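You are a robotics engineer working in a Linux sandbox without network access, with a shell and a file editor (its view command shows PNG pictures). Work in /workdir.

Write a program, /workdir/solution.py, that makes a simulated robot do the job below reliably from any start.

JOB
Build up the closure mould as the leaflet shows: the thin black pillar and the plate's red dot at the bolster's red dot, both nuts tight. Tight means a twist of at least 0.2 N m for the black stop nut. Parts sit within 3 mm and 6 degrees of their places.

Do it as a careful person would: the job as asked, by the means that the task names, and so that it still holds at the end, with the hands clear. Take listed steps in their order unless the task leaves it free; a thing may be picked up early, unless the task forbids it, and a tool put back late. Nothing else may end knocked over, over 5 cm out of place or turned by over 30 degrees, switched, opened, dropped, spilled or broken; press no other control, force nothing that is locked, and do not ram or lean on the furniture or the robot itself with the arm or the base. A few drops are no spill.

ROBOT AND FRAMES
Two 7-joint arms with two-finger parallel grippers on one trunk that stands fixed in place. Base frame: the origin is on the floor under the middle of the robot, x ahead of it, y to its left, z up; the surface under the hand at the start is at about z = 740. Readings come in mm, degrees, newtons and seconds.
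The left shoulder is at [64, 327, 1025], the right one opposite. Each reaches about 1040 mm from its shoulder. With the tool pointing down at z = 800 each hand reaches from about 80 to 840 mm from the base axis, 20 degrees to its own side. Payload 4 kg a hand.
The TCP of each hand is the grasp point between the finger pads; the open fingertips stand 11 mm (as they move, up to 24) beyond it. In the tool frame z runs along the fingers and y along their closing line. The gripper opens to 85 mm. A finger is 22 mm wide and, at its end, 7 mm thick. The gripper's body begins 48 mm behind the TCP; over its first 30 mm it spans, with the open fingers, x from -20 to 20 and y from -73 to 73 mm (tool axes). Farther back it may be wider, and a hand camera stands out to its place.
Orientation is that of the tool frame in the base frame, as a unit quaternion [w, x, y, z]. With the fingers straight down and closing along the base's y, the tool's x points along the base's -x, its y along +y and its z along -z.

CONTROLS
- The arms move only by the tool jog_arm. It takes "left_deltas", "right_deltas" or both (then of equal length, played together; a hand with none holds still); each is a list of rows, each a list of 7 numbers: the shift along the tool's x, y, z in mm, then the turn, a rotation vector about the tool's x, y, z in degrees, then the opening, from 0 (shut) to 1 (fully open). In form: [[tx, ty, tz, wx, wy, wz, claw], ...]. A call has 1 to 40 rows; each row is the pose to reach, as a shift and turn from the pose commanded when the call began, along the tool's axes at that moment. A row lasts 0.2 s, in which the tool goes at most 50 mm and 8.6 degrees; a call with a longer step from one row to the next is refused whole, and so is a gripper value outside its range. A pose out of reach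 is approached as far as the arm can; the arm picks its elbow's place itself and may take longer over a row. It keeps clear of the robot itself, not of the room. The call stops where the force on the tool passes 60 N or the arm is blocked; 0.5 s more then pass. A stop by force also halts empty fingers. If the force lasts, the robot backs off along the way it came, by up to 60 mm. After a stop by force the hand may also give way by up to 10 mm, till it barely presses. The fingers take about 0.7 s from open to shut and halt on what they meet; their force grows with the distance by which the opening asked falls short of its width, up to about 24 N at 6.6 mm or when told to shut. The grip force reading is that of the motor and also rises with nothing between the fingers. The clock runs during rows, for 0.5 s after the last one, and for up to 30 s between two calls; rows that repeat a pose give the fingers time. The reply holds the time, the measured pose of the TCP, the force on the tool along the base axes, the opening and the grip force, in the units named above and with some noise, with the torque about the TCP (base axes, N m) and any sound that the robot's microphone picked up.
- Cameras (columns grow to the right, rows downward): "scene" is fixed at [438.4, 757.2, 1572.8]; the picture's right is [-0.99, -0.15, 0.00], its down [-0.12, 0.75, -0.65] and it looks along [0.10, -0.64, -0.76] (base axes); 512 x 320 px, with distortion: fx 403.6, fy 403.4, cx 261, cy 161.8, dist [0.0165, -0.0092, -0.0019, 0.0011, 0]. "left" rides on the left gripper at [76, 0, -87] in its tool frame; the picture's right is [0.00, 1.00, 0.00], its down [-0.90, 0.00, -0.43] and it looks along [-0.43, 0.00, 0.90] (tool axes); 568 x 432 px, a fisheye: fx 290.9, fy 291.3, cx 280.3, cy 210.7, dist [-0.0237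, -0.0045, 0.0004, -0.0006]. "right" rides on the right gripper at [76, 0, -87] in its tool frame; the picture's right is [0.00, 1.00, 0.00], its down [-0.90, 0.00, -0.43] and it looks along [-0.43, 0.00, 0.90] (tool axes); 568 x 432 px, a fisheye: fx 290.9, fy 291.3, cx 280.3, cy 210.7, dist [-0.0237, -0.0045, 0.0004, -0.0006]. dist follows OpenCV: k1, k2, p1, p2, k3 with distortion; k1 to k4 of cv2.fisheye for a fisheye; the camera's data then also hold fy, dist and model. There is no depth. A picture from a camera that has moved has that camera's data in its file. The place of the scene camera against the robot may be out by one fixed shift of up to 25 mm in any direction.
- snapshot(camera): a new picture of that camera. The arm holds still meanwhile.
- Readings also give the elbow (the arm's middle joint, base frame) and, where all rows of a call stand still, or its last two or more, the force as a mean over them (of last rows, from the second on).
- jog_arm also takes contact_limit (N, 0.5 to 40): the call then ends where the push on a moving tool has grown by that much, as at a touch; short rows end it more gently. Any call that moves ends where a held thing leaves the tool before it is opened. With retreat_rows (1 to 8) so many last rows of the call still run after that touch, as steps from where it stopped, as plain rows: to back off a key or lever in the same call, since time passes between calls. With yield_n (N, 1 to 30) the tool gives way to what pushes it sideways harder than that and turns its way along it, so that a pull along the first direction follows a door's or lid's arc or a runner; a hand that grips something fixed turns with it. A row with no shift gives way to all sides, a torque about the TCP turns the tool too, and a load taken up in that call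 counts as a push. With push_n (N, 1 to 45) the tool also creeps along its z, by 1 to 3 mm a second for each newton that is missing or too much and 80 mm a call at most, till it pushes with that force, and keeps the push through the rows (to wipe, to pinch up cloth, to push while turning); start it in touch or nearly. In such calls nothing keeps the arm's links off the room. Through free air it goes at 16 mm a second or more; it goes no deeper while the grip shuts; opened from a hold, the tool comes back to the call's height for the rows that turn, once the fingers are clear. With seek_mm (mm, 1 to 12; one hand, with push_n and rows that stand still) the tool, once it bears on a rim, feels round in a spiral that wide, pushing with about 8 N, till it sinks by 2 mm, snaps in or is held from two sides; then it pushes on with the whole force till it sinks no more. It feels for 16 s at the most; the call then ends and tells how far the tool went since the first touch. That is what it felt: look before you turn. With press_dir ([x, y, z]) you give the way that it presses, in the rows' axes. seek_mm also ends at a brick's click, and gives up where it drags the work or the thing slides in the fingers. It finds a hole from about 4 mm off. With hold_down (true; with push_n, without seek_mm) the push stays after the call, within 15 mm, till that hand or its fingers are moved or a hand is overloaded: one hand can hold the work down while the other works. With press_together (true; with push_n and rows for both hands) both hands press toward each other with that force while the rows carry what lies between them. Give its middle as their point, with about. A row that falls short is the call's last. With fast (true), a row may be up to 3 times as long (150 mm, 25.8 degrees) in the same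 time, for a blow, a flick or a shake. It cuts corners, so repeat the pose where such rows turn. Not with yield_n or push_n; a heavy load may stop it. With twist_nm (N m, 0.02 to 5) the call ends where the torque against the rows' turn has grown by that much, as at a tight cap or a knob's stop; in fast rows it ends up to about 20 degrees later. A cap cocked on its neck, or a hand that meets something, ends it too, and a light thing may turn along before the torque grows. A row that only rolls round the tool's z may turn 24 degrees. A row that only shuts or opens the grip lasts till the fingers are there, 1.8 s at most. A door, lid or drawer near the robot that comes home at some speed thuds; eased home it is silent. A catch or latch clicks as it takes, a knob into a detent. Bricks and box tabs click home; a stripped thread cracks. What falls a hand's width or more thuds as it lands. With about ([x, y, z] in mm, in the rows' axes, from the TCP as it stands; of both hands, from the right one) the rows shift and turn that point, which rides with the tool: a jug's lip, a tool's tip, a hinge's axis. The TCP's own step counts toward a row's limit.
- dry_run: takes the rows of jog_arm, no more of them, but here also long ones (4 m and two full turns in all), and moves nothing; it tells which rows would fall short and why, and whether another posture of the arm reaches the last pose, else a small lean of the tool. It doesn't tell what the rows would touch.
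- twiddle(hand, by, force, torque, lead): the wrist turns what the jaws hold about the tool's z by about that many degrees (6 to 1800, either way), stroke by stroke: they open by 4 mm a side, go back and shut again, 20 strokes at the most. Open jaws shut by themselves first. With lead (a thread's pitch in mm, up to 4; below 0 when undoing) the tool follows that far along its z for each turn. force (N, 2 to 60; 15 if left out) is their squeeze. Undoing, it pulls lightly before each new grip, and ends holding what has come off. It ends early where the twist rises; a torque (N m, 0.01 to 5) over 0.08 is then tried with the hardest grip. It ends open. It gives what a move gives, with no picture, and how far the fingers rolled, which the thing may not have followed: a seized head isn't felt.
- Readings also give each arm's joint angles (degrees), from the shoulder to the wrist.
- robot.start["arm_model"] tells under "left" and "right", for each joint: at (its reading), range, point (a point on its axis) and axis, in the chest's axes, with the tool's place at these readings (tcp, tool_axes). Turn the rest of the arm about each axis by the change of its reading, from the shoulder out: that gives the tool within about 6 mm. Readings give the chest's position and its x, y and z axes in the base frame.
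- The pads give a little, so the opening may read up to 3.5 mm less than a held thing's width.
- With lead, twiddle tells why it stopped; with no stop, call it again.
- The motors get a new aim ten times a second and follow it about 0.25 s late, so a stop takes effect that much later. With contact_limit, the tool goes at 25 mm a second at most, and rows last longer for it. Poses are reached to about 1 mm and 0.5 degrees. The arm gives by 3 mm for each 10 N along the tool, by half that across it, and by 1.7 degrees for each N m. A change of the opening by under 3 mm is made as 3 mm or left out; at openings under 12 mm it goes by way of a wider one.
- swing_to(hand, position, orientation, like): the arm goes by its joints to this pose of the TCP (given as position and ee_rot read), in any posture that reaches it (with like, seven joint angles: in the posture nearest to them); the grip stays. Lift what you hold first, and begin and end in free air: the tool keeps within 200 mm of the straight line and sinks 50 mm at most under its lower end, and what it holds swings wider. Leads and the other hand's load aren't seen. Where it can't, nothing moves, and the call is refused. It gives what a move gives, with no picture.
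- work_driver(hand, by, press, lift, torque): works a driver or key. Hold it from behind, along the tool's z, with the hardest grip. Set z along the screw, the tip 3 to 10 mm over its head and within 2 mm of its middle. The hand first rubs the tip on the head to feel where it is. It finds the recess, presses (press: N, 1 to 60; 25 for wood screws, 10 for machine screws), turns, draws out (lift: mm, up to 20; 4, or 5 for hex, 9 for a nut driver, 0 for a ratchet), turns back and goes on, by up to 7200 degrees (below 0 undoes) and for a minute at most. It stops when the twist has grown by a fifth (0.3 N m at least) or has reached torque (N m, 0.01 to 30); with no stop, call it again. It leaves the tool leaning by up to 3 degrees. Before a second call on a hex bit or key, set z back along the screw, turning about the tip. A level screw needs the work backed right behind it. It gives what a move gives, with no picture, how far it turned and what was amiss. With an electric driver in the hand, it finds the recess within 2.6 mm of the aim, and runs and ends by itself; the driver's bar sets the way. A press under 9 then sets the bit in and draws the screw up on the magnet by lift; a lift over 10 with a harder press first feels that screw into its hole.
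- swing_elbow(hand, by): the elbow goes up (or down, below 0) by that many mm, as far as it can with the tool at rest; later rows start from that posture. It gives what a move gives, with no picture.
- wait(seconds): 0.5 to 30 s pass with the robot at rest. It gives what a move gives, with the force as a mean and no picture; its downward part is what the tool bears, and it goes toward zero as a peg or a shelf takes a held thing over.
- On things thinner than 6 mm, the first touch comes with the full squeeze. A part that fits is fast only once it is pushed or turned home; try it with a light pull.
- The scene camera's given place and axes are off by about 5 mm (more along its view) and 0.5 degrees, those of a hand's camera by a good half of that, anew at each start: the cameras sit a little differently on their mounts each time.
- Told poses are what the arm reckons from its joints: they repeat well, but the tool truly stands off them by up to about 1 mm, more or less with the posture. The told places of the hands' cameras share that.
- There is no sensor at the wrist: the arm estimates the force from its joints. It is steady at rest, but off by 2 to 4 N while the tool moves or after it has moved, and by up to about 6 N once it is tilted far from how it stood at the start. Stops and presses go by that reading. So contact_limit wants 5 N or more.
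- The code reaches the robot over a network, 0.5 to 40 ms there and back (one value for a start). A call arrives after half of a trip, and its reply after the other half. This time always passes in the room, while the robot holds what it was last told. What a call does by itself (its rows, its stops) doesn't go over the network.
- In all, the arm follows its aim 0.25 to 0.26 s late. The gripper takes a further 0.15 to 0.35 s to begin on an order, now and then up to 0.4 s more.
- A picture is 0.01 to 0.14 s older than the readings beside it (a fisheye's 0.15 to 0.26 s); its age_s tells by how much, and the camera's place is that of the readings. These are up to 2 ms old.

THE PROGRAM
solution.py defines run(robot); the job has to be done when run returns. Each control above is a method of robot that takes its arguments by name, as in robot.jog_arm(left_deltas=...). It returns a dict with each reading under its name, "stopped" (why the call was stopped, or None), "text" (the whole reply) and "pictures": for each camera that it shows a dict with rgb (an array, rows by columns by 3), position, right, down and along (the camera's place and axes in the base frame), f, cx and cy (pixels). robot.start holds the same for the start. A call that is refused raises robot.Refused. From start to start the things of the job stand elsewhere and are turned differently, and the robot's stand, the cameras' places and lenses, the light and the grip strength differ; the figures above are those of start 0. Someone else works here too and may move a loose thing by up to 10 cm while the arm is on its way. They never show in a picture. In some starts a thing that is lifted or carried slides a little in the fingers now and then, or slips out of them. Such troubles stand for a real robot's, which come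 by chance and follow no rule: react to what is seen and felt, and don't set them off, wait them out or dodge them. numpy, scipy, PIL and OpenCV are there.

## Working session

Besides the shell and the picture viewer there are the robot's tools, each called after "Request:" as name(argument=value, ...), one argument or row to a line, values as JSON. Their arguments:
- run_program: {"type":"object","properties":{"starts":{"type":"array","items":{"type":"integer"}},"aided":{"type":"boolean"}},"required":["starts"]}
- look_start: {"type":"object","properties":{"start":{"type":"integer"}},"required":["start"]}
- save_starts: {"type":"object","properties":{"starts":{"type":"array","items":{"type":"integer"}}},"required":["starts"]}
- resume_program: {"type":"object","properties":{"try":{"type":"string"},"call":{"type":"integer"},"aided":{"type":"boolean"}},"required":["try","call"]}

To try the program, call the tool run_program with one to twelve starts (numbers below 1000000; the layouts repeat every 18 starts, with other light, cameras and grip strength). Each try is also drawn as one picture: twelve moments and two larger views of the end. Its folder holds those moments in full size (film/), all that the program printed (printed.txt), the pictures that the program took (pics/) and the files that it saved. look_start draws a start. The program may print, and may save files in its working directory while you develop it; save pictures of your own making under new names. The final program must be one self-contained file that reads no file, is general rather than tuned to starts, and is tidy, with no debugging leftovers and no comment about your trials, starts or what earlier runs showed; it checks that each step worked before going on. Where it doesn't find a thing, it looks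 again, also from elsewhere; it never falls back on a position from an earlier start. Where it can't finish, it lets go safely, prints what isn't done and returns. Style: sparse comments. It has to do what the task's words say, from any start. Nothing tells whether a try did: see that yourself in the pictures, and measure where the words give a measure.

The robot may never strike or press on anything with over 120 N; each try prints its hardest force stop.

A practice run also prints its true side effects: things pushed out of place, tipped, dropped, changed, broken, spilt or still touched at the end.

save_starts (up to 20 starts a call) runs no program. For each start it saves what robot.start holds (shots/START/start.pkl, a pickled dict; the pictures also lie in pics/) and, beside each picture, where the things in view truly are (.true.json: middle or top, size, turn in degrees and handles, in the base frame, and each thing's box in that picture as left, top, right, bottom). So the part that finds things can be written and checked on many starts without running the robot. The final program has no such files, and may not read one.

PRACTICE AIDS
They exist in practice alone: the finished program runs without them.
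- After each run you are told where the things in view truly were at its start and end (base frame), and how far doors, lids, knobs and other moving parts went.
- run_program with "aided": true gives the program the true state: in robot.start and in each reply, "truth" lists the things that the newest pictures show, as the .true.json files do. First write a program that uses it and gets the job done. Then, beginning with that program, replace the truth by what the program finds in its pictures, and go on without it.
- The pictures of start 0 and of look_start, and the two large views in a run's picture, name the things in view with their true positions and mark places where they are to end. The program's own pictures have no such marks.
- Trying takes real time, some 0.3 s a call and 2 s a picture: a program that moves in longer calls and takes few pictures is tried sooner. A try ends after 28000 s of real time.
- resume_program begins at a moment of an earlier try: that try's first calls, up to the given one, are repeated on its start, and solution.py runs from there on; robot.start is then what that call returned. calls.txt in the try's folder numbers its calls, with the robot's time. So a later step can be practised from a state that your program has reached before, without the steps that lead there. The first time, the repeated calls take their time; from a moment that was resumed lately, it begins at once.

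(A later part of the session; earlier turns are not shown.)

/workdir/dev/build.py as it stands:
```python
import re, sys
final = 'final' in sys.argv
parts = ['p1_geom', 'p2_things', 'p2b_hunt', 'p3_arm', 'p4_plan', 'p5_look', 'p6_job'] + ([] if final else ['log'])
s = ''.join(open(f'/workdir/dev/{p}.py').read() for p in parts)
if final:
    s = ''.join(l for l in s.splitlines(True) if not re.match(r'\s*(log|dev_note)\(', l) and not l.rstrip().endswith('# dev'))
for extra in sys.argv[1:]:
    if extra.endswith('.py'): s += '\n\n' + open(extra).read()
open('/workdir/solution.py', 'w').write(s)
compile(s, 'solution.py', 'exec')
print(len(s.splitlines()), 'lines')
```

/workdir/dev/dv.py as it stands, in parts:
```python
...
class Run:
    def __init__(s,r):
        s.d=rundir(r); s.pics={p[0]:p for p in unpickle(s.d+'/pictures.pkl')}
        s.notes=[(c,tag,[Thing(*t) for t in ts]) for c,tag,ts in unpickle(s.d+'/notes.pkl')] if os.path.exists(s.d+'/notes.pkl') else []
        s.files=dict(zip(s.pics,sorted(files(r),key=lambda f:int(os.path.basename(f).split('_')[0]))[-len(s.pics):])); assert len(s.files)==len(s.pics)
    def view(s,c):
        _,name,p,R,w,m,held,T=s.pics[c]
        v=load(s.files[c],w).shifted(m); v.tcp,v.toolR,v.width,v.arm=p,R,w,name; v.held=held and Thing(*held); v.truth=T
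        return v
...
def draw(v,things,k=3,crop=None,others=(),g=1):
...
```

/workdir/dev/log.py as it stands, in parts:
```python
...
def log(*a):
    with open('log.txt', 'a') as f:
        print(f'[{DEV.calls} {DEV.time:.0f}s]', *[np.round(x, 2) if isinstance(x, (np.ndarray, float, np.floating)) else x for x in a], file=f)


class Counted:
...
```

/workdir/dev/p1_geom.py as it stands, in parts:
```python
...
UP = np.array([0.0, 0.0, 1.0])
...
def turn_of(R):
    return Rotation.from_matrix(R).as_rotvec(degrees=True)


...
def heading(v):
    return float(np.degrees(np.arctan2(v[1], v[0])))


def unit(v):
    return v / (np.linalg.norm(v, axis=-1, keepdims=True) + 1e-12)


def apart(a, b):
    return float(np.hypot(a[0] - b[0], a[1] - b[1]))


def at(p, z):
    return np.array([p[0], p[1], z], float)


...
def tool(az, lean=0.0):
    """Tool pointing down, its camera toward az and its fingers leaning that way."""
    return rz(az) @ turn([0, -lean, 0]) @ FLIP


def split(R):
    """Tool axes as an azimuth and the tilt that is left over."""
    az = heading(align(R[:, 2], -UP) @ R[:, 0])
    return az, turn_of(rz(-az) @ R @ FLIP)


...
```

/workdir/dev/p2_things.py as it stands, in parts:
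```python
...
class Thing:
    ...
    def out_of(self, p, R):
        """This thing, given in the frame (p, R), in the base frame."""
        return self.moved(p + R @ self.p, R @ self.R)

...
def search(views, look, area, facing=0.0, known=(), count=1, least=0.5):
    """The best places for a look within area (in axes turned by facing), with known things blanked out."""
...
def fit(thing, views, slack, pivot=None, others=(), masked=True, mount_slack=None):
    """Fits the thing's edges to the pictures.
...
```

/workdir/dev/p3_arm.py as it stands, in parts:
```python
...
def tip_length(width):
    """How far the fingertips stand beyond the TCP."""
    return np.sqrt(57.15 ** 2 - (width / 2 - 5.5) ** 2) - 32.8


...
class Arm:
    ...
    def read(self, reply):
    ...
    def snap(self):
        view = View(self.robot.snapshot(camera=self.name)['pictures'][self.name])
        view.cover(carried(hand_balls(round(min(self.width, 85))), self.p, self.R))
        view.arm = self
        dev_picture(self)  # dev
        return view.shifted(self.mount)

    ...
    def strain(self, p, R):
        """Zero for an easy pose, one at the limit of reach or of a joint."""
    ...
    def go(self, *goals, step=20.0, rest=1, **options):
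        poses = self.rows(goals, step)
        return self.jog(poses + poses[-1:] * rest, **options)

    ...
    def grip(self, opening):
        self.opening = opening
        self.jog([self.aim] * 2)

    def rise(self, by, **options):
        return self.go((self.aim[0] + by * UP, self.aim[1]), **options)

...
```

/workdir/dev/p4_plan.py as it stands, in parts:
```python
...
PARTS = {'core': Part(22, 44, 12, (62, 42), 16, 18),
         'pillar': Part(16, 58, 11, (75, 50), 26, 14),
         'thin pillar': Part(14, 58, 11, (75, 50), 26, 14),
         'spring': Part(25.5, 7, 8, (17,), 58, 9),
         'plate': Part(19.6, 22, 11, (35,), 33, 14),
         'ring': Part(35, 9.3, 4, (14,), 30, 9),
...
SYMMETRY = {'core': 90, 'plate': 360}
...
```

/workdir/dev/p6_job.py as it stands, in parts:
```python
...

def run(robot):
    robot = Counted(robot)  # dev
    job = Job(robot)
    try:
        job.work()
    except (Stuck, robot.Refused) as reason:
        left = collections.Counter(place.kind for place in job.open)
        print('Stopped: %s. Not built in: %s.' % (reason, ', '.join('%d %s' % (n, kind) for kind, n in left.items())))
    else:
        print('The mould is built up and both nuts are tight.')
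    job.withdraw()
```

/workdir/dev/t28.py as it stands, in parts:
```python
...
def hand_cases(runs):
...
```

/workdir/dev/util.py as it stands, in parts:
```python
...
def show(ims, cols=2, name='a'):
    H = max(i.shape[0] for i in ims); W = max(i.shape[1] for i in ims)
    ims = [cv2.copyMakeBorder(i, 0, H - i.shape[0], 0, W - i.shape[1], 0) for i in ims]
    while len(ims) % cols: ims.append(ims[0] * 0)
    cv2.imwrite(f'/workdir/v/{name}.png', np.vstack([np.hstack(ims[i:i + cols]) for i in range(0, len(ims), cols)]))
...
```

```bash
cd /workdir/dev; cat > t31.py <<'E'
from t28 import *
import dv; dv.VERBOSE=False
cv2.setNumThreads(1)
CASES=list(hand_cases(['011_start11','011_start16','011_start9','011_start2']))
def one(i):
    r,name,c,load,seen,t,axes=CASES[i]
    v=r.view(c); p,R,w=v.tcp,v.toolR,v.width
    half=w/2+7.5; tip=tip_length(w)
    fingers=[Thing('finger',[0,y,tip-60]).out_of(p,R) for y in (-half,half)]
    pivot=p+(tip-PARTS[load.kind].hold)*R[:,2],axes
    spin=1.5*(load.kind in SYMMETRY)
    out=f'{name[4:]} {c} {load.kind:6.6}'
    if t: out+=f" T {np.round((np.array(t['centre'])-load.middle)@axes,1)} t{t['tilt']}/{load.tilt:.0f}"
    for slack in ([0.3,0.4,0.5,0.3,0.5,spin],[0.3,0.4,4,0.3,6,4*spin]):
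        f=fit(load,[v],slack,pivot,fingers,masked=False)[0]
        out+=f" | {np.round((f.middle-load.middle)@axes,1)} {(turn_of(f.R@load.R.T)@axes)[1]:.1f} {f.share:.2f}"
    return out
if __name__=='__main__':
    import multiprocessing as mp
    with mp.Pool(2) as p:
        for l in p.imap(one,range(len(CASES))): print(l)
E
export OMP_NUM_THREADS=1 OPENBLAS_NUM_THREADS=1; time python t31.py
```

```text
start11 61 core   T [0.9 0.  0.3] t0/0 | [0.3 0.2 0.8] 0.1 0.63 | [0.  0.3 1.2] 0.0 0.68
start11 77 core   T [-0.3  0.  -0.6] t0/0 | [0.2 0.3 0.5] 0.2 0.59 | [0.  0.4 0.7] 0.1 0.65
start11 91 core   T [ 1.  -0.3 -2.5] t0/0 | [ 0.2  0.1 -0.1] -0.0 0.74 | [0.1 0.2 0. ] 0.0 0.67
start11 129 core   T [-0.6 -0.3  0.1] t94/93 | [-0.2  0.3  0.7] 0.1 0.59 | [-0.   0.2  0.8] 0.0 0.52
start11 144 core   T [ 0.8 -0.1 -0.2] t1/0 | [ 0.   0.1 -0. ] 0.0 0.09 | [-0.2  1.2  1.9] 4.2 0.70
start11 157 core   T [ 0.1  0.2 -0.6] t0/0 | [-0.   0.3  0. ] 0.0 0.63 | [0.  0.3 0. ] 0.1 0.71
start11 171 pillar T [-0.1 -0.1 -0.4] t0/0 | [0.1 0.1 0.1] 0.1 0.75 | [-0.   0.1  0.2] 0.1 0.71
start11 184 pillar T [-0.4 -0.1 -0.4] t0/0 | [-0.1  0.2 -0.1] 0.0 0.71 | [-0.2  0.2 -0.4] 0.3 0.74
start11 198 pillar T [ 0.4 -0.2  0.1] t0/0 | [ 0.3 -0.   0.5] 0.1 0.75 | [-0.  -0.   0.7] 0.3 0.79
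start11 211 thin p T [ 0.6 -0.   0.1] t0/0 | [ 0.3 -0.2  0.5] 0.0 0.49 | [ 2.4 -0.2  1.7] -4.9 0.62
start11 213 thin p T [-2.3 -0.1  2.4] t0/0 | [-0.   0.1 -0.3] -0.1 0.69 | [ 0.1  0.2 -0.5] -0.1 0.65
start11 215 thin p T [-3.3 -0.2  3.7] t1/0 | [ 0.   0.2 -0. ] 0.0 0.64 | [-0.   0.2 -0. ] 0.0 0.67
start11 232 spring T [-0.7  0.8  0.6] t0/0 | [-0.1  0.3 -0.1] 0.0 0.31 | [-0.1  0.4 -0.1] 1.5 0.33
start11 245 spring T [ 0.3 -0.5  1.2] t0/0 | [0.4 1.  0.4] -0.1 0.61 | [0.4 1.1 0.1] -5.9 0.80
start11 247 spring T [-1.1 -1.1  2.7] t2/1 | [-0.   0.2 -0.1] -0.0 0.66 | [-0.2  0.2  0.3] 1.5 0.80
start11 249 spring T [-1.1 -1.   1. ] t3/0 | [0.1 0.3 0.2] -0.0 0.75 | [0.  0.3 0.3] -0.3 0.72
start11 264 spring T [-0.3  0.3  1.1] t0/0 | [0.2 0.8 0.6] -0.0 0.31 | [0.  0.7 1.1] -0.0 0.31
start11 266 spring T [-0.7 -0.2 -1. ] t3/0 | [ 0.   0.3 -0.2] 0.0 0.50 | [ 0.2  0.6 -0.7] -5.0 0.72
start11 268 spring T [-0.9 -0.8  0.6] t1/0 | [-0.   0.2 -0.1] -0.0 0.72 | [ 0.   0.2 -0.2] -0.7 0.57
start11 281 spring T [ 0.1 -0.3  1.3] t0/0 | [0.2 0.7 0.2] -0.0 0.40 | [0.3 1.  0.3] -3.5 0.66
start11 296 plate  | [0.1 0.6 0.5] 0.2 0.46 | [0.  0.5 0.5] 0.2 0.45
start11 328 ring   T [-0.3  0.1  0. ] t0/0 | [0.1 1.1 0.1] 0.0 0.65 | [-0.   1.1  0.2] 0.1 0.63
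start11 342 ring   T [-0.1  0.4 -0.2] t0/0 | [0.1 1.1 0.2] 0.0 0.56 | [0.  1.1 0.4] 0.2 0.61
start11 355 ring   T [-0.1  0.3 -0.2] t0/0 | [0.  1.1 0.2] -0.2 0.63 | [0.1 1.1 0.2] -0.4 0.65
start11 357 ring   T [-0.3 -0.3 -0.5] t0/0 | [-0.1  0.3 -0.1] -0.1 0.73 | [-0.   0.3 -0.2] -0.3 0.73
start11 371 ring   T [ 0.7 -0.5 -0.4] t0/0 | [ 0.1  0.5 -0.1] 0.2 0.81 | [-0.   0.6 -0. ] 0.5 0.83
start11 407 nut    | [-0.1  0.7  0.4] 0.1 0.55 | [-0.3  0.7  0.4] 1.5 0.59
start11 422 nut    | [0.1 0.3 0.1] 0.0 0.73 | [0.1 0.3 0.1] 0.1 0.70
start11 428 nut    | [ 0.4 -0.8  0.7] -0.1 0.58 | [ 0.1 -0.8  1.2] -0.5 0.63
start11 434 nut    | [0.1 0.2 0.2] 0.0 0.59 | [0.1 0.2 0.3] 0.4 0.59
start11 441 nut    | [-0.2  0.1 -0.2] 0.2 0.63 | [-0.1  0.  -0.4] 0.7 0.67
start11 448 nut    | [-0.1  0.1 -0.2] 0.3 0.62 | [-0.2  0.1 -0.3] 1.3 0.63
start16 44 core   T [-1.3  0.3 -0.4] t0/0 | [ 0.1 -0.2  0.6] 0.1 0.71 | [-0.  -0.1  1. ] 0.0 0.62
start16 58 core   T [-0.8  0.4  0.4] t0/0 | [ 0.5 -0.4  1. ] 0.0 0.66 | [ 0.2 -0.4  1.6] -0.1 0.63
start16 72 core   T [-0.6  1.   0.6] t0/0 | [ 0.5 -0.3  0.6] 0.0 0.58 | [ 0.2 -0.3  1.8] -0.2 0.65
start16 111 core   T [-1.3  0.7  0.4] t0/0 | [-0.3  0.2 -0.1] 0.2 0.37 | [-0.4  0.1 -1.1] 0.9 0.36
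start16 113 core   T [ 0.6 -0.2 -4.8] t1/0 | [ 0.3 -0.   0.1] -0.0 0.69 | [0.2 0.  0.6] -0.1 0.70
start16 122 core   T [ 2.4  0.5 -4.5] t6/0 | [-0.4  0.3 -0.3] -0.0 0.31 | [ 2.2  0.4 -1.6] -6.6 0.74
start16 131 core   T [ 4.4 -0.3 -0.8] t9/0 | [-0.4 -0.7 -0.1] -0.0 0.43 | [-1.2 -0.5 -3.7] 3.3 0.47
start16 141 core   T [ 7.6 -0.5  1.1] t20/0 | [0. 0. 0.] 0.0 0.06 | [ 2.5 -0.2  1.9] -8.3 0.72
start16 143 core   T [ 1.8  0.  -2.4] t6/0 | [0.2 0.4 0. ] -0.1 0.69 | [0.  0.3 0.1] 0.2 0.62
start16 165 core   T [-1.1  0.5 -0.4] t0/0 | [ 0.2 -0.5  0.2] -0.1 0.64 | [ 0.1 -0.6  0.4] -0.2 0.67
start16 167 core   T [-1.   1.  -0.2] t0/0 | [ 0.  -0.1  0.2] 0.1 0.58 | [ 0.  -0.1  0.4] -0.2 0.64
start16 181 pillar T [-1.6 -0.  -0.4] t1/0 | [0.  0.2 0.1] 0.1 0.68 | [-0.4  0.2  0. ] 0.8 0.69
start16 194 pillar T [-1.6 -0.6 -0.6] t0/0 | [-0.  -0.  -0.1] -0.0 0.58 | [-0.  -0.1 -0.3] 0.1 0.59
start16 207 pillar T [-1.1 -0.3  0.1] t1/0 | [0.2 0.4 0.3] -0.0 0.69 | [0.3 0.4 1. ] -0.4 0.73
start16 220 thin p T [-1.1  0.4 -0.5] t0/0 | [ 0.1 -0.2  0.2] -0.0 0.36 | [ 2.3 -0.2  1.4] -4.8 0.51
start16 222 thin p T [-3.7  0.3  2.3] t0/0 | [-0.1  0.4 -0.3] -0.0 0.56 | [-0.   0.4 -0.5] 0.0 0.59
start16 224 thin p T [-4.6 -0.4  3.3] t1/0 | [ 0.2 -0.2  0.6] 0.0 0.59 | [ 0.  -0.2  0.9] -0.0 0.54
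start16 257 thin p T [0.1 0.7 1. ] t90/90 | [-0.1 -0.4  0.4] -0.1 0.57 | [ 0.  -0.4  0.6] -0.1 0.56
start16 269 thin p T [ 0.1 -0.  -1.4] t180/0 | [ 0.2 -0.2 -0.4] -0.0 0.52 | [ 0.4 -0.4 -0.9] -2.6 0.64
start16 298 thin p T [ 0.6 -0.3  0.7] t1/0 | [-0.1  0.6  0.2] -0.1 0.56 | [-0.1  0.6  1.4] 0.3 0.57
start16 311 thin p T [-1.6  0.3 -0.2] t0/0 | [-0.  -0.3  0.1] 0.1 0.59 | [-0.4 -0.3 -0. ] 0.8 0.61
start16 325 spring T [-1.6  0.1 -5.2] t2/0 | [0.1 0.1 0.1] 0.0 0.35 | [ 0.2  0.1 -6. ] -2.9 0.72
start16 327 spring T [-2.5 -0.2  1.3] t3/0 | [0.1 0.2 0.1] -0.1 0.71 | [0.1 0.2 0.1] -0.6 0.71
start16 342 spring T [-1.2  0.3  0.9] t0/0 | [-0.  -0.7 -0.1] -0.0 0.49 | [ 0.2 -0.7 -0.1] -3.6 0.60
start16 344 spring T [-3.   1.3  2.6] t1/0 | [-0.1  0.1 -0.1] 0.0 0.54 | [-0.2  0.  -0.1] 2.6 0.69
start16 357 spring T [-1.7 -0.2  0.3] t0/0 | [0.2 0.2 0.1] -0.1 0.51 | [ 0.4  0.3 -0.9] -4.3 0.58
start16 370 spring T [0.9 1.1 0.7] t0/0 | [ 0.4 -0.4  1. ] -0.1 0.39 | [ 0.5 -0.4  1.7] -7.5 0.64
start16 400 plate  | [-0.1 -0.1 -0.1] 0.2 0.48 | [-0.2 -0.2 -0.3] 0.3 0.45
start16 414 ring   T [-0.7  0.   0.3] t0/0 | [0.1 0.1 0. ] 0.1 0.76 | [0.  0.1 0.1] 0.4 0.71
start16 423 ring   T [-1.1  0.2 -3.8] t0/0 | [-0.6 -0.4 -1.1] -0.2 0.32 | [ 0.  -0.1 -3.5] -0.4 0.74
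start16 454 ring   T [0.4 0.9 0. ] t0/0 | [ 0.1 -0.4  0.2] 0.0 0.67 | [-0.  -0.4  0.3] 0.3 0.64
start16 467 ring   T [-0.6  1.   0.1] t0/0 | [ 0.4 -0.3  0.4] 0.2 0.78 | [-0.1 -0.3  1. ] 1.1 0.68
start16 480 ring   T [-0.2  0.4  0. ] t0/0 | [ 0.  -0.6  0.1] -0.0 0.79 | [-0.  -0.6  0.2] -0.1 0.81
start16 493 nut    | [ 0.1  0.4 -0.1] 0.0 0.13 | [ 0.7  0.1 -5. ] -2.9 0.47
start16 495 nut    | [-0.1  0.3  0.1] 0.0 0.73 | [-0.9  0.3  1.1] 5.9 0.68
start16 508 nut    | [ 0.3 -0.5  0.3] -0.0 0.78 | [ 0.2 -0.5  0.6] -0.3 0.80
start16 514 nut    | [0.2 1.4 0.2] 0.2 0.65 | [0.1 1.4 0.4] 0.5 0.68
start16 519 nut    | [-0.1  0.2 -0.1] 0.1 0.78 | [-0.1  0.2 -0.2] 0.6 0.72
start16 526 nut    | [-0.1 -0.  -0.2] -0.0 0.87 | [-0.   0.  -0.3] -0.1 0.89
start16 533 nut    | [-0.7 -0.2 -1.4] 0.3 0.56 | [-0.3 -0.2 -2.3] 1.4 0.70
start9 38 core   T [-0.2  0.3 -0. ] t0/0 | [0.2 0.9 0.9] 0.3 0.69 | [0.  0.9 1.2] 0.3 0.70
start9 51 core   T [-1.3 -0.2  0.3] t1/0 | [-0.   0.8  0.2] 0.3 0.52 | [-0.1  0.8  0.3] 0.5 0.51
start9 64 core   T [-0.3  0.4 -0.5] t0/0 | [0.1 0.9 0.4] 0.0 0.57 | [0.1 0.9 0.6] -0.1 0.58
start9 77 core   T [-0.7 -0.2 -0.3] t0/0 | [0.  0.8 0. ] -0.0 0.52 | [-0.   0.8  0.1] -0.1 0.56
start9 92 pillar T [-1.7 -0.1  0. ] t0/0 | [0.  0.9 0.1] 0.1 0.66 | [-0.4  0.8  0.1] 0.7 0.61
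start9 107 pillar T [-1.7 -0.  -0.6] t1/0 | [-0.1  0.9 -0.6] -0.2 0.67 | [ 0.1  0.9 -0.9] -0.2 0.62
start9 138 pillar T [-0.7 -0.8  0.2] t1/0 | [0.1 0.7 0.3] 0.1 0.52 | [-0.3  0.8  0.3] 0.8 0.54
start9 153 thin p T [-1.4 -0.8  0.7] t1/0 | [-0.   0.7 -0.3] -0.1 0.42 | [2.2 0.6 0.4] -4.4 0.57
start9 155 thin p T [-3.6 -0.3  2.5] t2/0 | [ 0.   0.6 -0. ] 0.0 0.54 | [-0.1  0.5 -0.1] 0.2 0.51
start9 169 spring T [-0.1  0.1  0.7] t0/0 | [0.2 0.5 0.5] -0.0 0.32 | [0.3 0.7 0.6] -3.8 0.58
start9 182 spring T [-0.5 -0.4  1.1] t0/0 | [ 0.2 -0.3  0.4] -0.0 0.23 | [0.5 0.2 0.2] -6.4 0.44
start9 195 spring T [-0.3 -0.1  0.5] t0/0 | [0.1 0.6 0.1] -0.1 0.33 | [ 0.2  0.8 -0.2] -2.1 0.61
start9 208 spring T [-0.8 -0.   0.9] t0/0 | [0.3 0.1 0.4] -0.1 0.26 | [0.4 0.5 1.2] -4.0 0.33
start9 210 spring T [-2.3 -0.6  1.7] t0/0 | [-0.2  0.2 -0.3] 0.1 0.50 | [-0.   0.2 -1.1] 0.3 0.48
start9 228 plate  | [ 0.   0.3 -0.2] -0.1 0.09 | [-2.1  0.9 -0.9] 11.6 0.41
start9 230 plate  | [ 0.1 -0.2  0.6] -0.1 0.52 | [ 0.2 -0.2  1.2] -0.4 0.50
start9 242 plate  | [-0.1  0.8 -0.2] -0.1 0.51 | [-0.1  0.8 -0.2] -0.1 0.50
start9 252 plate  | [-0.   0.3 -3.1] 0.1 0.31 | [ 0.2  0.4 -4.9] -0.3 0.57
start9 266 ring   T [ 0.6 -0.6  0.3] t0/0 | [0.3 0.7 0.6] 0.1 0.74 | [-0.   0.6  1. ] 0.5 0.65
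start9 279 ring   T [-0.   0.5  0.3] t0/0 | [0.3 0.8 0.5] 0.1 0.65 | [-0.   0.8  0.9] 0.6 0.68
start9 293 ring   T [ 0.  -0.2 -0.7] t0/0 | [0.6 0.5 0.5] -0.0 0.40 | [-0.1  0.6  3.4] 2.8 0.48
start9 295 ring   T [-1.1 -0.1  0.8] t2/0 | [-0.1  0.5 -0.2] 0.0 0.67 | [ 0.2  0.5 -1. ] -1.0 0.62
start9 307 ring   T [ 0.5 -0.1  0.5] t0/0 | [0.4 0.6 0.7] 0.0 0.44 | [-0.   0.7  1.3] 0.6 0.56
start9 340 ring   T [-0.2 -0.5  0.1] t0/0 | [0.4 0.1 0.2] 0.0 0.27 | [-0.   0.6  2.8] 1.3 0.52
start9 352 ring   T [ 0.4 -0.1  0.1] t0/0 | [0.5 0.4 0.9] 0.1 0.42 | [-0.1  0.6  2. ] 1.8 0.61
start9 365 nut    | [ 0.4  0.5 -1.1] -0.2 0.55 | [-0.1  0.5 -2. ] -0.1 0.66
start9 377 nut    | [-0.4  0.4  0.3] -0.0 0.80 | [-0.2  0.4  0.7] -0.6 0.84
start9 389 nut    | [0.2 0.9 0.1] -0.1 0.71 | [0.1 0.9 0.2] -0.3 0.73
start9 395 nut    | [ 0.  -1.2 -0.2] -0.1 0.48 | [-0.  -1.2 -0.5] 0.1 0.53
start9 400 nut    | [ 0.1 -0.2  0.1] 0.0 0.64 | [ 0.1 -0.1  0.2] 0.1 0.60
start9 405 nut    | [-0.  -0.1 -0.2] 0.1 0.55 | [-0.2 -0.1 -0.2] 2.0 0.65
start9 412 nut    | [-0.  -0.3 -0.1] 0.0 0.09 | [-0.4 -0.1 -5.4] 2.9 0.53
start2 44 core   T [-0.2 -0.1 -0.3] t0/0 | [0.2 0.3 0.4] 0.1 0.65 | [0.  0.3 0.9] -0.0 0.66
start2 116 core   T [ 0.  -0.8 -0.4] t0/0 | [0.2 0.3 0.2] -0.2 0.55 | [0.2 0.3 0.3] -0.3 0.54
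start2 130 core   T [ 0.2 -0.8 -0.4] t0/0 | [0.7 0.2 0.4] -0.2 0.75 | [0.6 0.2 1.6] -0.5 0.81
real	0m3.564s
user	0m5.939s
sys	0m0.483s
```

```bash
cd /workdir/dev; cat > t32.py <<'E'
from t31 import *
ims=[]
want=[('011_start11',211),('011_start16',220),('011_start9',153),('011_start11',198),('011_start11',245),('011_start11',281),('011_start16',370),('011_start9',182)]
for r,name,c,load,seen,t,axes in CASES:
    if (name,c) in want:
        v=r.view(c); ims.append(draw(v,[load],k=4,crop=62,g=.7))
show(ims,4)
E
python t32.py
```

```text
(no output)
```

View /workdir/v/a.png

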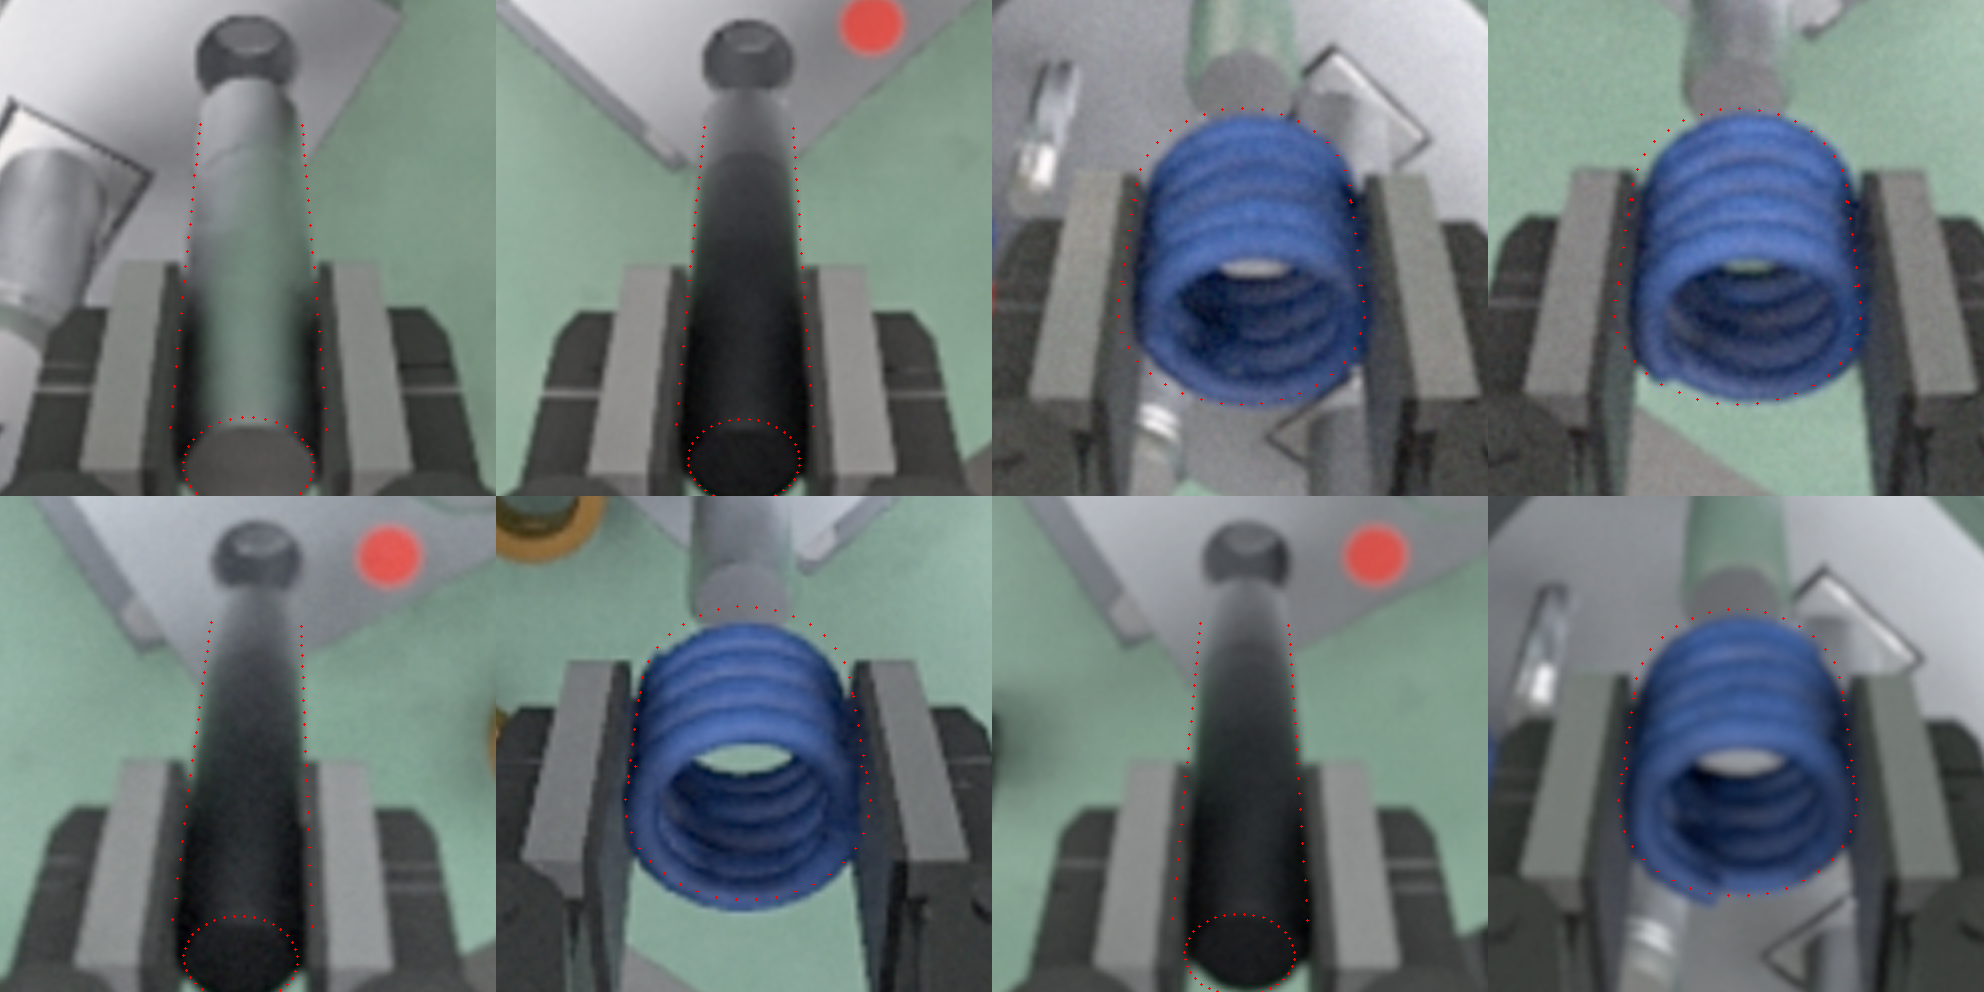

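```bash
cd /workdir/runs; grep -h calibrated 011*/log.txt | cut -c1-200; grep -h '  mould' 011_start9/log.txt | cut -c1-80 | tr '\n' ';'; echo; grep -n -E '^\[(21[6-9]|22[0-9]|23[0-9]|24[0-4]) ' 011_start9/log.txt | cut -c1-260
```

```text
[29 76s] calibrated right bolster [ 0.76 -3.84  1.84  0.22 -0.27 -0.21] [540.56 -79.76 740.03] -90.15 0.72
[36 95s] calibrated left bolster [ 1.35  0.07 -0.13  0.09  0.09  0.01] [540.6  -80.68 740.04] -90.02 0.77
[29 72s] calibrated right bolster [-1.07  3.46 -0.   -0.09 -0.05  0.03] [589.1  -79.04 739.98] -89.8 0.79
[36 90s] calibrated left bolster [ 3.29  3.05  1.42 -0.05  0.12 -0.08] [588.99 -79.94 739.96] -90.09 0.69
[29 66s] calibrated right bolster [ 1.76 -0.55 -2.07  0.04 -0.01 -0.27] [689.48 -29.75 739.99] -89.9 0.77
[36 84s] calibrated left bolster [-0.07  0.04 -0.54  0.1  -0.21 -0.08] [689.2  -31.69 739.99] -90.27 0.83
[30 75s] calibrated left bolster [ 0.94  0.29 -2.27  0.03  0.17  0.02] [615.42 430.51 739.99] -45.14 0.71
[38 102s]   mould [-0.17  0.32  0.6 ] 0.44 0.75;[51 126s]   mould [-0.41  0.05  0.6 ] -0.13 0.54;[64 150s]   mould [-0.06  0.34  0.61] -0.01 0.51;[77 171s]   mould [ 0.03 -0.08  0.34] -0.09 0.74;[92 196s]   mould [-0.31 -0.23  1.29] -0.1 0.56;[107 222s]   mould [0.04 0.6  0.18] -0.14 0.54;[138 278s]   mould [-0.01  0.26  0.64] 0.0 0.64;[155 305s]   mould [-0.09 -0.31  1.16] 0.03 0.69;[169 330s]   mould [-0.   -0.38  1.02] 0.02 0.69;[182 355s]   mould [ 0.09 -1.14 -0.02] 0.26 0.56;[195 381s]   mould [-0.15  0.29  0.49] -0.08 0.63;[210 407s]   mould [ 0.27 -0.11  0.71] 0.0 0.68;[242 473s]   mould [ 0.06 -0.58 -0.01] 0.11 0.42;[252 505s]   mould [ 0.23 -0.45  0.09] -0.06 0.65;[266 530s]   mould [ 0.07 -0.37  0.14] -0.03 0.6;[279 554s]   mould [ 0.25 -0.31  0.38] -0.23 0.52;[307 602s]   mould [0.06 0.01 0.93]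 -0.33 0.52;[352 695s]   mould [ 0.27 -0.35  0.32] -0.05 0.54;[389 770s]   mould [ 0.25 -0.34  0.59] -0.06 0.55;
312:[216 423s]     mv l 13  to [952.  276.3 857.9] err [-0.4  0.6 -1.4] [0.1 0.3 0.1] F [-0.5  0.   1. ] w 50.4 q [  9  67   8  44  10  26 -23] 
313:[217 423s]   seen plate [-0.46 -0.1  -0.04] 0.81 true err 
314:[218 424s]     mv l 5  to [977.3 279.4 827.9] err [-0.5  0.5 -1.4] [ 0.2  0.4 -0. ] F [-2.2 -0.2  2.1] w 40.0 q [  8  74   6  33  10  30 -22] 
315:[219 425s]     mv l 2  to [977.3 279.4 827.9] err [ 0.2  0.3 -1. ] [ 0.2  0.4 -0. ] F [-0.3  0.   0.8] w 40.0 q [  8  74   6  33  10  30 -22] 
316:[220 426s]     mv l 2  to [977.3 279.4 827.9] err [ 0.3  0.2 -0.1] [ 0.1 -0.3 -0.1] F [-1.6 -0.5 -0.5] w 40.4 q [  8  74   7  34  10  29 -22] 
317:[221 429s]     mv l 10 {'contact_limit': 9} to [977.3 279.4 784.1] err [ 0.3 -0.6  0.1] [ 0.1 -0.3  0.1] F [-1.3 -2.   0.8] w 40.4 q [  8  77   8  34  10  25 -24] 
318:[222 430s]     mv l 2  to [977.4 279.2 784.2] err [ 0.2 -0.1  0.2] [ 0.2 -0.2 -0. ] F [-1.1 -1.6  1.4] w 19.6 q [  8  77   8  34  10  25 -24] 
319:[223 432s]     mv l 6  to [977.5 279.2 834.2] err [-10.7   1.5 -49.2] [-0.1  2.7  0.1] F [-1.2  0.5 -1.5] w 19.6 q [  8  76   6  34   9  29 -22] stopped in row 6 (left hand): the arm was blocked; the commanded pose is now the measured one
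320:[223 432s]   route [170.    70.     1.27  51.92]
321:[224 435s]     mv l 40  to [308.5 915.9 904.8] err [ 633.6 -634.6 -106.6] [ 0.2 12.  -7.7] F [-1.1 -0.6 -3.1] w 19.6 q [  7  77   5  24   8  47 -17] stopped in row 7 (left hand): the arm was blocked; the commanded pose is now the measured one
322:[224 435s]   off the route stopped in row 7 (left hand): the arm was blocked; the commanded pose is now the measured one
323:[225 437s]     mv l 12  to [ 942.1  281.3 1000. ] err [ -22.2    3.3 -190.5] [1.  7.9 0. ] F [ 0.9  0.5 -3.7] w 19.6 q [  6  84   5   2   5  70 -13] stopped in row 8 (left hand): the arm was blocked; the commanded pose is now the measured one
324:[226 442s]   route [ 0.    0.    0.57 94.  ]
325:[227 446s]     mv l 16  to [308.5 915.9 829.6] err [ 0.1 -0.9 -0.7] [-0.1  0.2  0.2] F [-0.5  0.2 -2.7] w 19.6 q [-108   59  -40   88  -21   27   92] 
326:[228 446s]   in hand plate [-3.74  0.69  0.34] [0.29 2.41 1.22] 0.18 [-1.55  1.17 -1.15] [ 0.3  12.7   1.26] 0.45 SLID true err 
327:[228 446s]   route [25.    0.    0.36 46.15]
328:[229 448s]     mv l 6  to [312.1 918.1 832.5] err [ 0.2 -0.7 -0.2] [-0.1 -0.1  0.1] F [-0.7 -0.9 -6. ] w 19.6 q [-95  52 -26  82 -15  36  79] 
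329:[230 448s]   in hand plate [ 0.13 -0.25  0.91] [-0.23 -0.21  0.02] 0.52 [ 0.12 -0.18  1.29] [-0.29 -0.47  0.11] 0.52  true err 
330:[231 450s]     mv l 8 {'contact_limit': 9} to [312.2 918.  797.6] err [ 0.2 -0.7 -0.5] [0.1 0.1 0.1] F [-0.2  1.3 -2.2] w 19.6 q [-95  56 -27  82 -15  33  80] 
331:[232 453s]     mv l 15 {'contact_limit': 5} to [312.2 918.  779.6] err [-0.2 -0.3  6.5] [ 0.   0.  -0.1] F [-0.5 -0.2 -1.1] w 19.6 q [-96  57 -27  82 -15  32  81] stopped in row 13 (left hand): the force on the tool changed by as much as was asked; the com
332:[232 453s]   set down [-0.19 -0.33 -0.45]
333:[233 455s]     mv l 2  to [312.  917.7 786.1] err [0.  0.1 0.1] [0.1 0.  0. ] F [-1.1 -0.3  2.6] w 27.2 q [-96  57 -27  82 -15  32  81] 
334:[234 456s]     mv l 6  to [312.  917.7 841.1] err [ 0.  -0.  -0.1] [-0. -0. -0.] F [-2.5 -1.3 -0.4] w 27.2 q [-95  52 -27  81 -15  38  78] 
335:[234 456s] MOVE plate left [317.07 918.03 761.5 ] tilt 0.0 to [615.42 430.51 816.69] 0.0 cost 0.22 final True pick 44.86 [0. 0. 0.] put 44.86 [0. 0. 0.]
336:[234 456s]   route [ 0.    0.    0.   37.97]
337:[235 460s]     mv l 11  to [317.1 918.  858. ] err [ 0.2 -0.  -0.4] [-0.2 -0.1 -0.1] F [-0.7  0.   0.3] w 50.4 q [-64  55   6  54  -5  72  24] 
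338:[236 460s]   seen plate [ 0.55  0.25 -0.22] 0.8 true err 
339:[237 461s]     mv l 4  to [317.6 918.3 828. ] err [-0.2 -0.3  0. ] [-0.2 -0.1 -0.1] F [ 0.4 -0.5  0.6] w 39.3 q [-64  57   6  56  -5  68  25] 
340:[238 464s]     mv l 10 {'contact_limit': 9} to [317.6 918.3 786. ] err [ 0.1 -0.1  0.1] [-0.2 -0.1 -0.1] F [ 0.9 -0.7 -0.6] w 39.3 q [-64  60   6  58  -6  63  25] 
341:[239 465s]     mv l 2  to [317.6 918.3 786. ] err [-0.2  0.1  0.4] [-0.1 -0.1 -0.1] F [1.1 0.  0.2] w 20.0 q [-64  59   6  58  -6  63  25] 
342:[240 467s]     mv l 6  to [317.6 918.3 836.1] err [ 0.4 -0.2  0.2] [-0.2 -0.1 -0. ] F [-0.8  0.3 -4.2] w 20.0 q [-64  56   6  55  -5  69  25] 
343:[240 467s]   route [80.    0.    0.   22.05]
344:[241 473s]     mv l 26  to [615.3 430.5 920.3] err [ 0.7 -0.  -1.8] [-0.  0.  0.] F [-0.1  0.1 -4.8] w 20.0 q [ -8  40   5  72  -4  68 -32] 
345:[242 473s]   in hand plate [-0.12  0.77 -0.21] [ 0.11 -0.13  0.07] 0.5 [-0.11  0.77 -0.24] [ 0.13 -0.08  0.08] 0.51  true err 
346:[242 473s]   mould [ 0.06 -0.58 -0.01] 0.11 0.42
347:[243 474s]     mv l 3  to [614.7 430.3 901.5] err [ 0.6  0.2 -1.2] [ 0.3  0.1 -0. ] F [ 0.4  0.5 -2.8] w 20.0 q [ -7  41   6  73  -4  65 -32] 
348:[244 475s]     mv l 2  to [614.7 430.3 901.5] err [ 0.3  0.1 -0.8] [ 0.3  0.1 -0. ] F [ 1.2 -0.7 -2.9] w 20.0 q [ -7  41   6  73  -4  66 -32] 
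```

```bash
cd /workdir/runs; grep -h ' mv ' 007*/log.txt 008*/log.txt 009*/log.txt 011*/log.txt | python -c "
import sys,re,numpy as np
L=[]
prev={}
for l in sys.stdin:
    m=re.search(r'mv (\w) (\d+) (.*?) to \[(.*?)\] err \[(.*?)\].*F \[(.*?)\] w (\S+) q \[(.*?)\](.*)',l)
    if not m: continue
    p=np.array(m[4].split(),float); e=np.array(m[5].split(),float); q=np.array(m[8].split(),float)
    a=m[1]; pp=prev.get(a); prev[a]=p
    sh=np.array([60,330*(1 if a=='l' else -1)])
    d=np.linalg.norm(p[:2]-sh)
    if pp is not None and p[2]>pp[2]+10 and d>780: L.append((d,np.round(p[2]-pp[2]),e,q[[1,3,5]],m[7],m[9][:50]))
for x in sorted(L,key=lambda x:-x[0])[:45]: print(round(x[0]),*x[1:])
"; grep -h blocked 0*/log.txt | grep ' mv ' | cut -c1-200
```

```text
919 50.0 [-10.7   1.5 -49.2] [76. 34. 29.] 19.6  stopped in row 6 (left hand): the arm was blocked
883 95.0 [ -22.2    3.3 -190.5] [84.  2. 70.] 19.6  stopped in row 8 (left hand): the arm was blocked
849 55.0 [ 0.   0.6 -0.1] [70. 44. 38.] 30.0  
848 17.0 [ 0.1 -0.2  0.3] [71. 45. 36.] 22.0  
847 97.0 [ 0.1 -0.3  0.8] [58. 43. 44.] 85.2  
807 50.0 [-0.2 -0.4  0.8] [65. 42. 49.] 34.8  
804 44.0 [-0.2  0.   0.1] [62. 35. 61.] 0.0  
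804 50.0 [ 0.3  0.3 -6.2] [64. 40. 54.] 0.0  stopped in row 6 (left hand): the held thing left
804 50.0 [0.1 0.2 0.2] [63. 41. 54.] 21.6  
800 71.0 [-0.1 -0.  -6.5] [59. 38. 59.] 23.9  
799 21.0 [-1.2 -0.1 -1.3] [59. 41. 56.] 16.1  
797 30.0 [0.3 0.1 0.7] [58. 36. 67.] 85.3  
795 51.0 [-0.3  0.1  0.7] [57. 37. 62.] 84.8  
792 36.0 [0.2 0.2 0.5] [61. 46. 50.] 0.0  
792 50.0 [  0.   -0.2 -13.8] [64. 49. 44.] 24.1  stopped in row 5 (left hand): the held thing left
791 50.0 [0.1 0.3 0.8] [62. 49. 45.] 34.8  
789 50.0 [ 0.   0.2 -0.2] [60. 47. 49.] 21.6  
789 50.0 [-0.4  0.2  0.3] [60. 47. 50.] 21.6  
[223 432s]     mv l 6  to [977.5 279.2 834.2] err [-10.7   1.5 -49.2] [-0.1  2.7  0.1] F [-1.2  0.5 -1.5] w 19.6 q [  8  76   6  34   9  29 -22] stopped in row 6 (left hand): the arm was blocked; the 
[224 435s]     mv l 40  to [308.5 915.9 904.8] err [ 633.6 -634.6 -106.6] [ 0.2 12.  -7.7] F [-1.1 -0.6 -3.1] w 19.6 q [  7  77   5  24   8  47 -17] stopped in row 7 (left hand): the arm was blocked; 
[225 437s]     mv l 12  to [ 942.1  281.3 1000. ] err [ -22.2    3.3 -190.5] [1.  7.9 0. ] F [ 0.9  0.5 -3.7] w 19.6 q [  6  84   5   2   5  70 -13] stopped in row 8 (left hand): the arm was blocked; 
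```

```bash
cd /workdir/dev; grep -n -E '^ *(22[0-4])\b' ../runs/011_start9/calls.txt | cut -c1-200; python - <<'E'
import pickle
s=pickle.load(open('/workdir/shots/9/start.pkl','rb'))
keep={k:v for k,v in s.items() if k not in('pictures','text')}
import numpy as np
def plain(v):
    if isinstance(v,dict): return {k:plain(x) for k,x in v.items()}
    if isinstance(v,np.ndarray): return v.tolist()
    return v
open('ex6.py','w').write('START = '+repr(plain(keep))+'''


def run(robot):
    now = robot.start
    robot = Counted(robot)
    robot.start = START
    arm = Arm(robot, 'left')
    arm.read(now)
    arm.opening = 0
    p, R = arm.aim
    inward = unit(at(arm.shoulder - p, 0))
    for k in range(6):
        log('TRY', apart(p, arm.shoulder))
        ok = arm.go((p + 30 * UP, R), step=10.0, rest=1)
        arm.go((p, R), step=10.0)
        if k == 1:
            arm.snap()
        p = p + 20 * inward
        arm.go((p, R), step=8.0)
    arm.snap()
    arm.grip(45)
    arm.rise(70)
    for d, lean in ((900, 45), (930, 45), (950, 54), (970, 54), (985, 60)):
        q, S = at(arm.shoulder, 860) - d * inward, tool(heading(-inward), lean)
        log('EMPTY', d, arm.strain(q, S))
        arm.go((q, S), step=20.0)
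        arm.go((q + 50 * UP, S), step=10.0)
''')
E
python build.py ex6.py
```

```text
220:220 426.3 s jog_arm
221:221 428.8 s jog_arm
222:222 430.1 s jog_arm
223:223 432.4 s jog_arm
224:224 435.1 s jog_arm
1760 lines
```

Request:
resume_program(
  try="011_start9",
  call=222,
  aided=true,
)

```text
start 9: the program ran to its end; ended at 474 s after 32 calls; force stops 0; side effects: none; picture: runs/012_start9/film.png
truly, at the start (base frame, mm): thin black pillar middle [437.0, 686.0, 787.0], turned -27.0 degrees; die spring middle [764.0, 94.0, 752.0], turned 111.0 degrees; guide pillar middle [483.0, 662.0, 787.0], turned -27.0 degrees; die spring middle [767.0, 395.0, 752.0], turned -47.0 degrees; guide pillar middle [344.0, 733.0, 787.0], turned -27.0 degrees; die spring middle [754.0, 243.0, 752.0], turned -50.0 degrees; guide pillar middle [391.0, 709.0, 787.0], turned -27.0 degrees; die spring middle [710.0, 310.0, 752.0], turned -167.0 degrees; mould core middle [309.0, 514.0, 776.0], turned -104.0 degrees; stripper ring middle [587.0, 267.0, 748.0], turned -92.0 degrees; mould core middle [298.0, 619.0, 776.0], turned -132.0 degrees; stripper ring middle [869.0, 238.0, 748.0], turned -104.0 degrees; mould core middle [502.0, 548.0, 776.0], turned 18.0 degrees; stripper ring middle [705.0, 155.0, 748.0], turned 121.0 degrees; mould core middle [757.0, 489.0, 776.0], turned -22.0 degrees; stripper ring middle [816.0, 70.0, 748.0], turned 125.0 degrees
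truly, at the end (base frame, mm): thin black pillar middle [528.0, 453.0, 808.0], turned -58.0 degrees; die spring middle [702.0, 410.0, 804.0], turned 96.0 degrees; guide pillar middle [636.0, 345.0, 808.0], turned -68.0 degrees; die spring middle [637.0, 346.0, 804.0], turned -5.0 degrees; guide pillar middle [701.0, 410.0, 808.0], turned -87.0 degrees; die spring middle [593.0, 518.0, 804.0], turned 40.0 degrees; guide pillar middle [594.0, 518.0, 808.0], turned -58.0 degrees; die spring middle [530.0, 453.0, 804.0], turned -152.0 degrees; mould core middle [658.0, 427.0, 812.0], turned -135.0 degrees; stripper ring middle [587.0, 267.0, 748.0], turned -92.0 degrees; mould core middle [611.0, 474.0, 812.0], turned -134.0 degrees; stripper ring middle [823.0, 215.0, 748.0], turned -67.0 degrees; mould core middle [573.0, 436.0, 812.0], turned 45.0 degrees; stripper ring middle [705.0, 155.0, 748.0], turned 121.0 degrees; mould core middle [620.0, 389.0, 812.0], turned -45.0 degrees; stripper ring middle [816.0, 70.0, 748.0], turned 125.0 degrees
```

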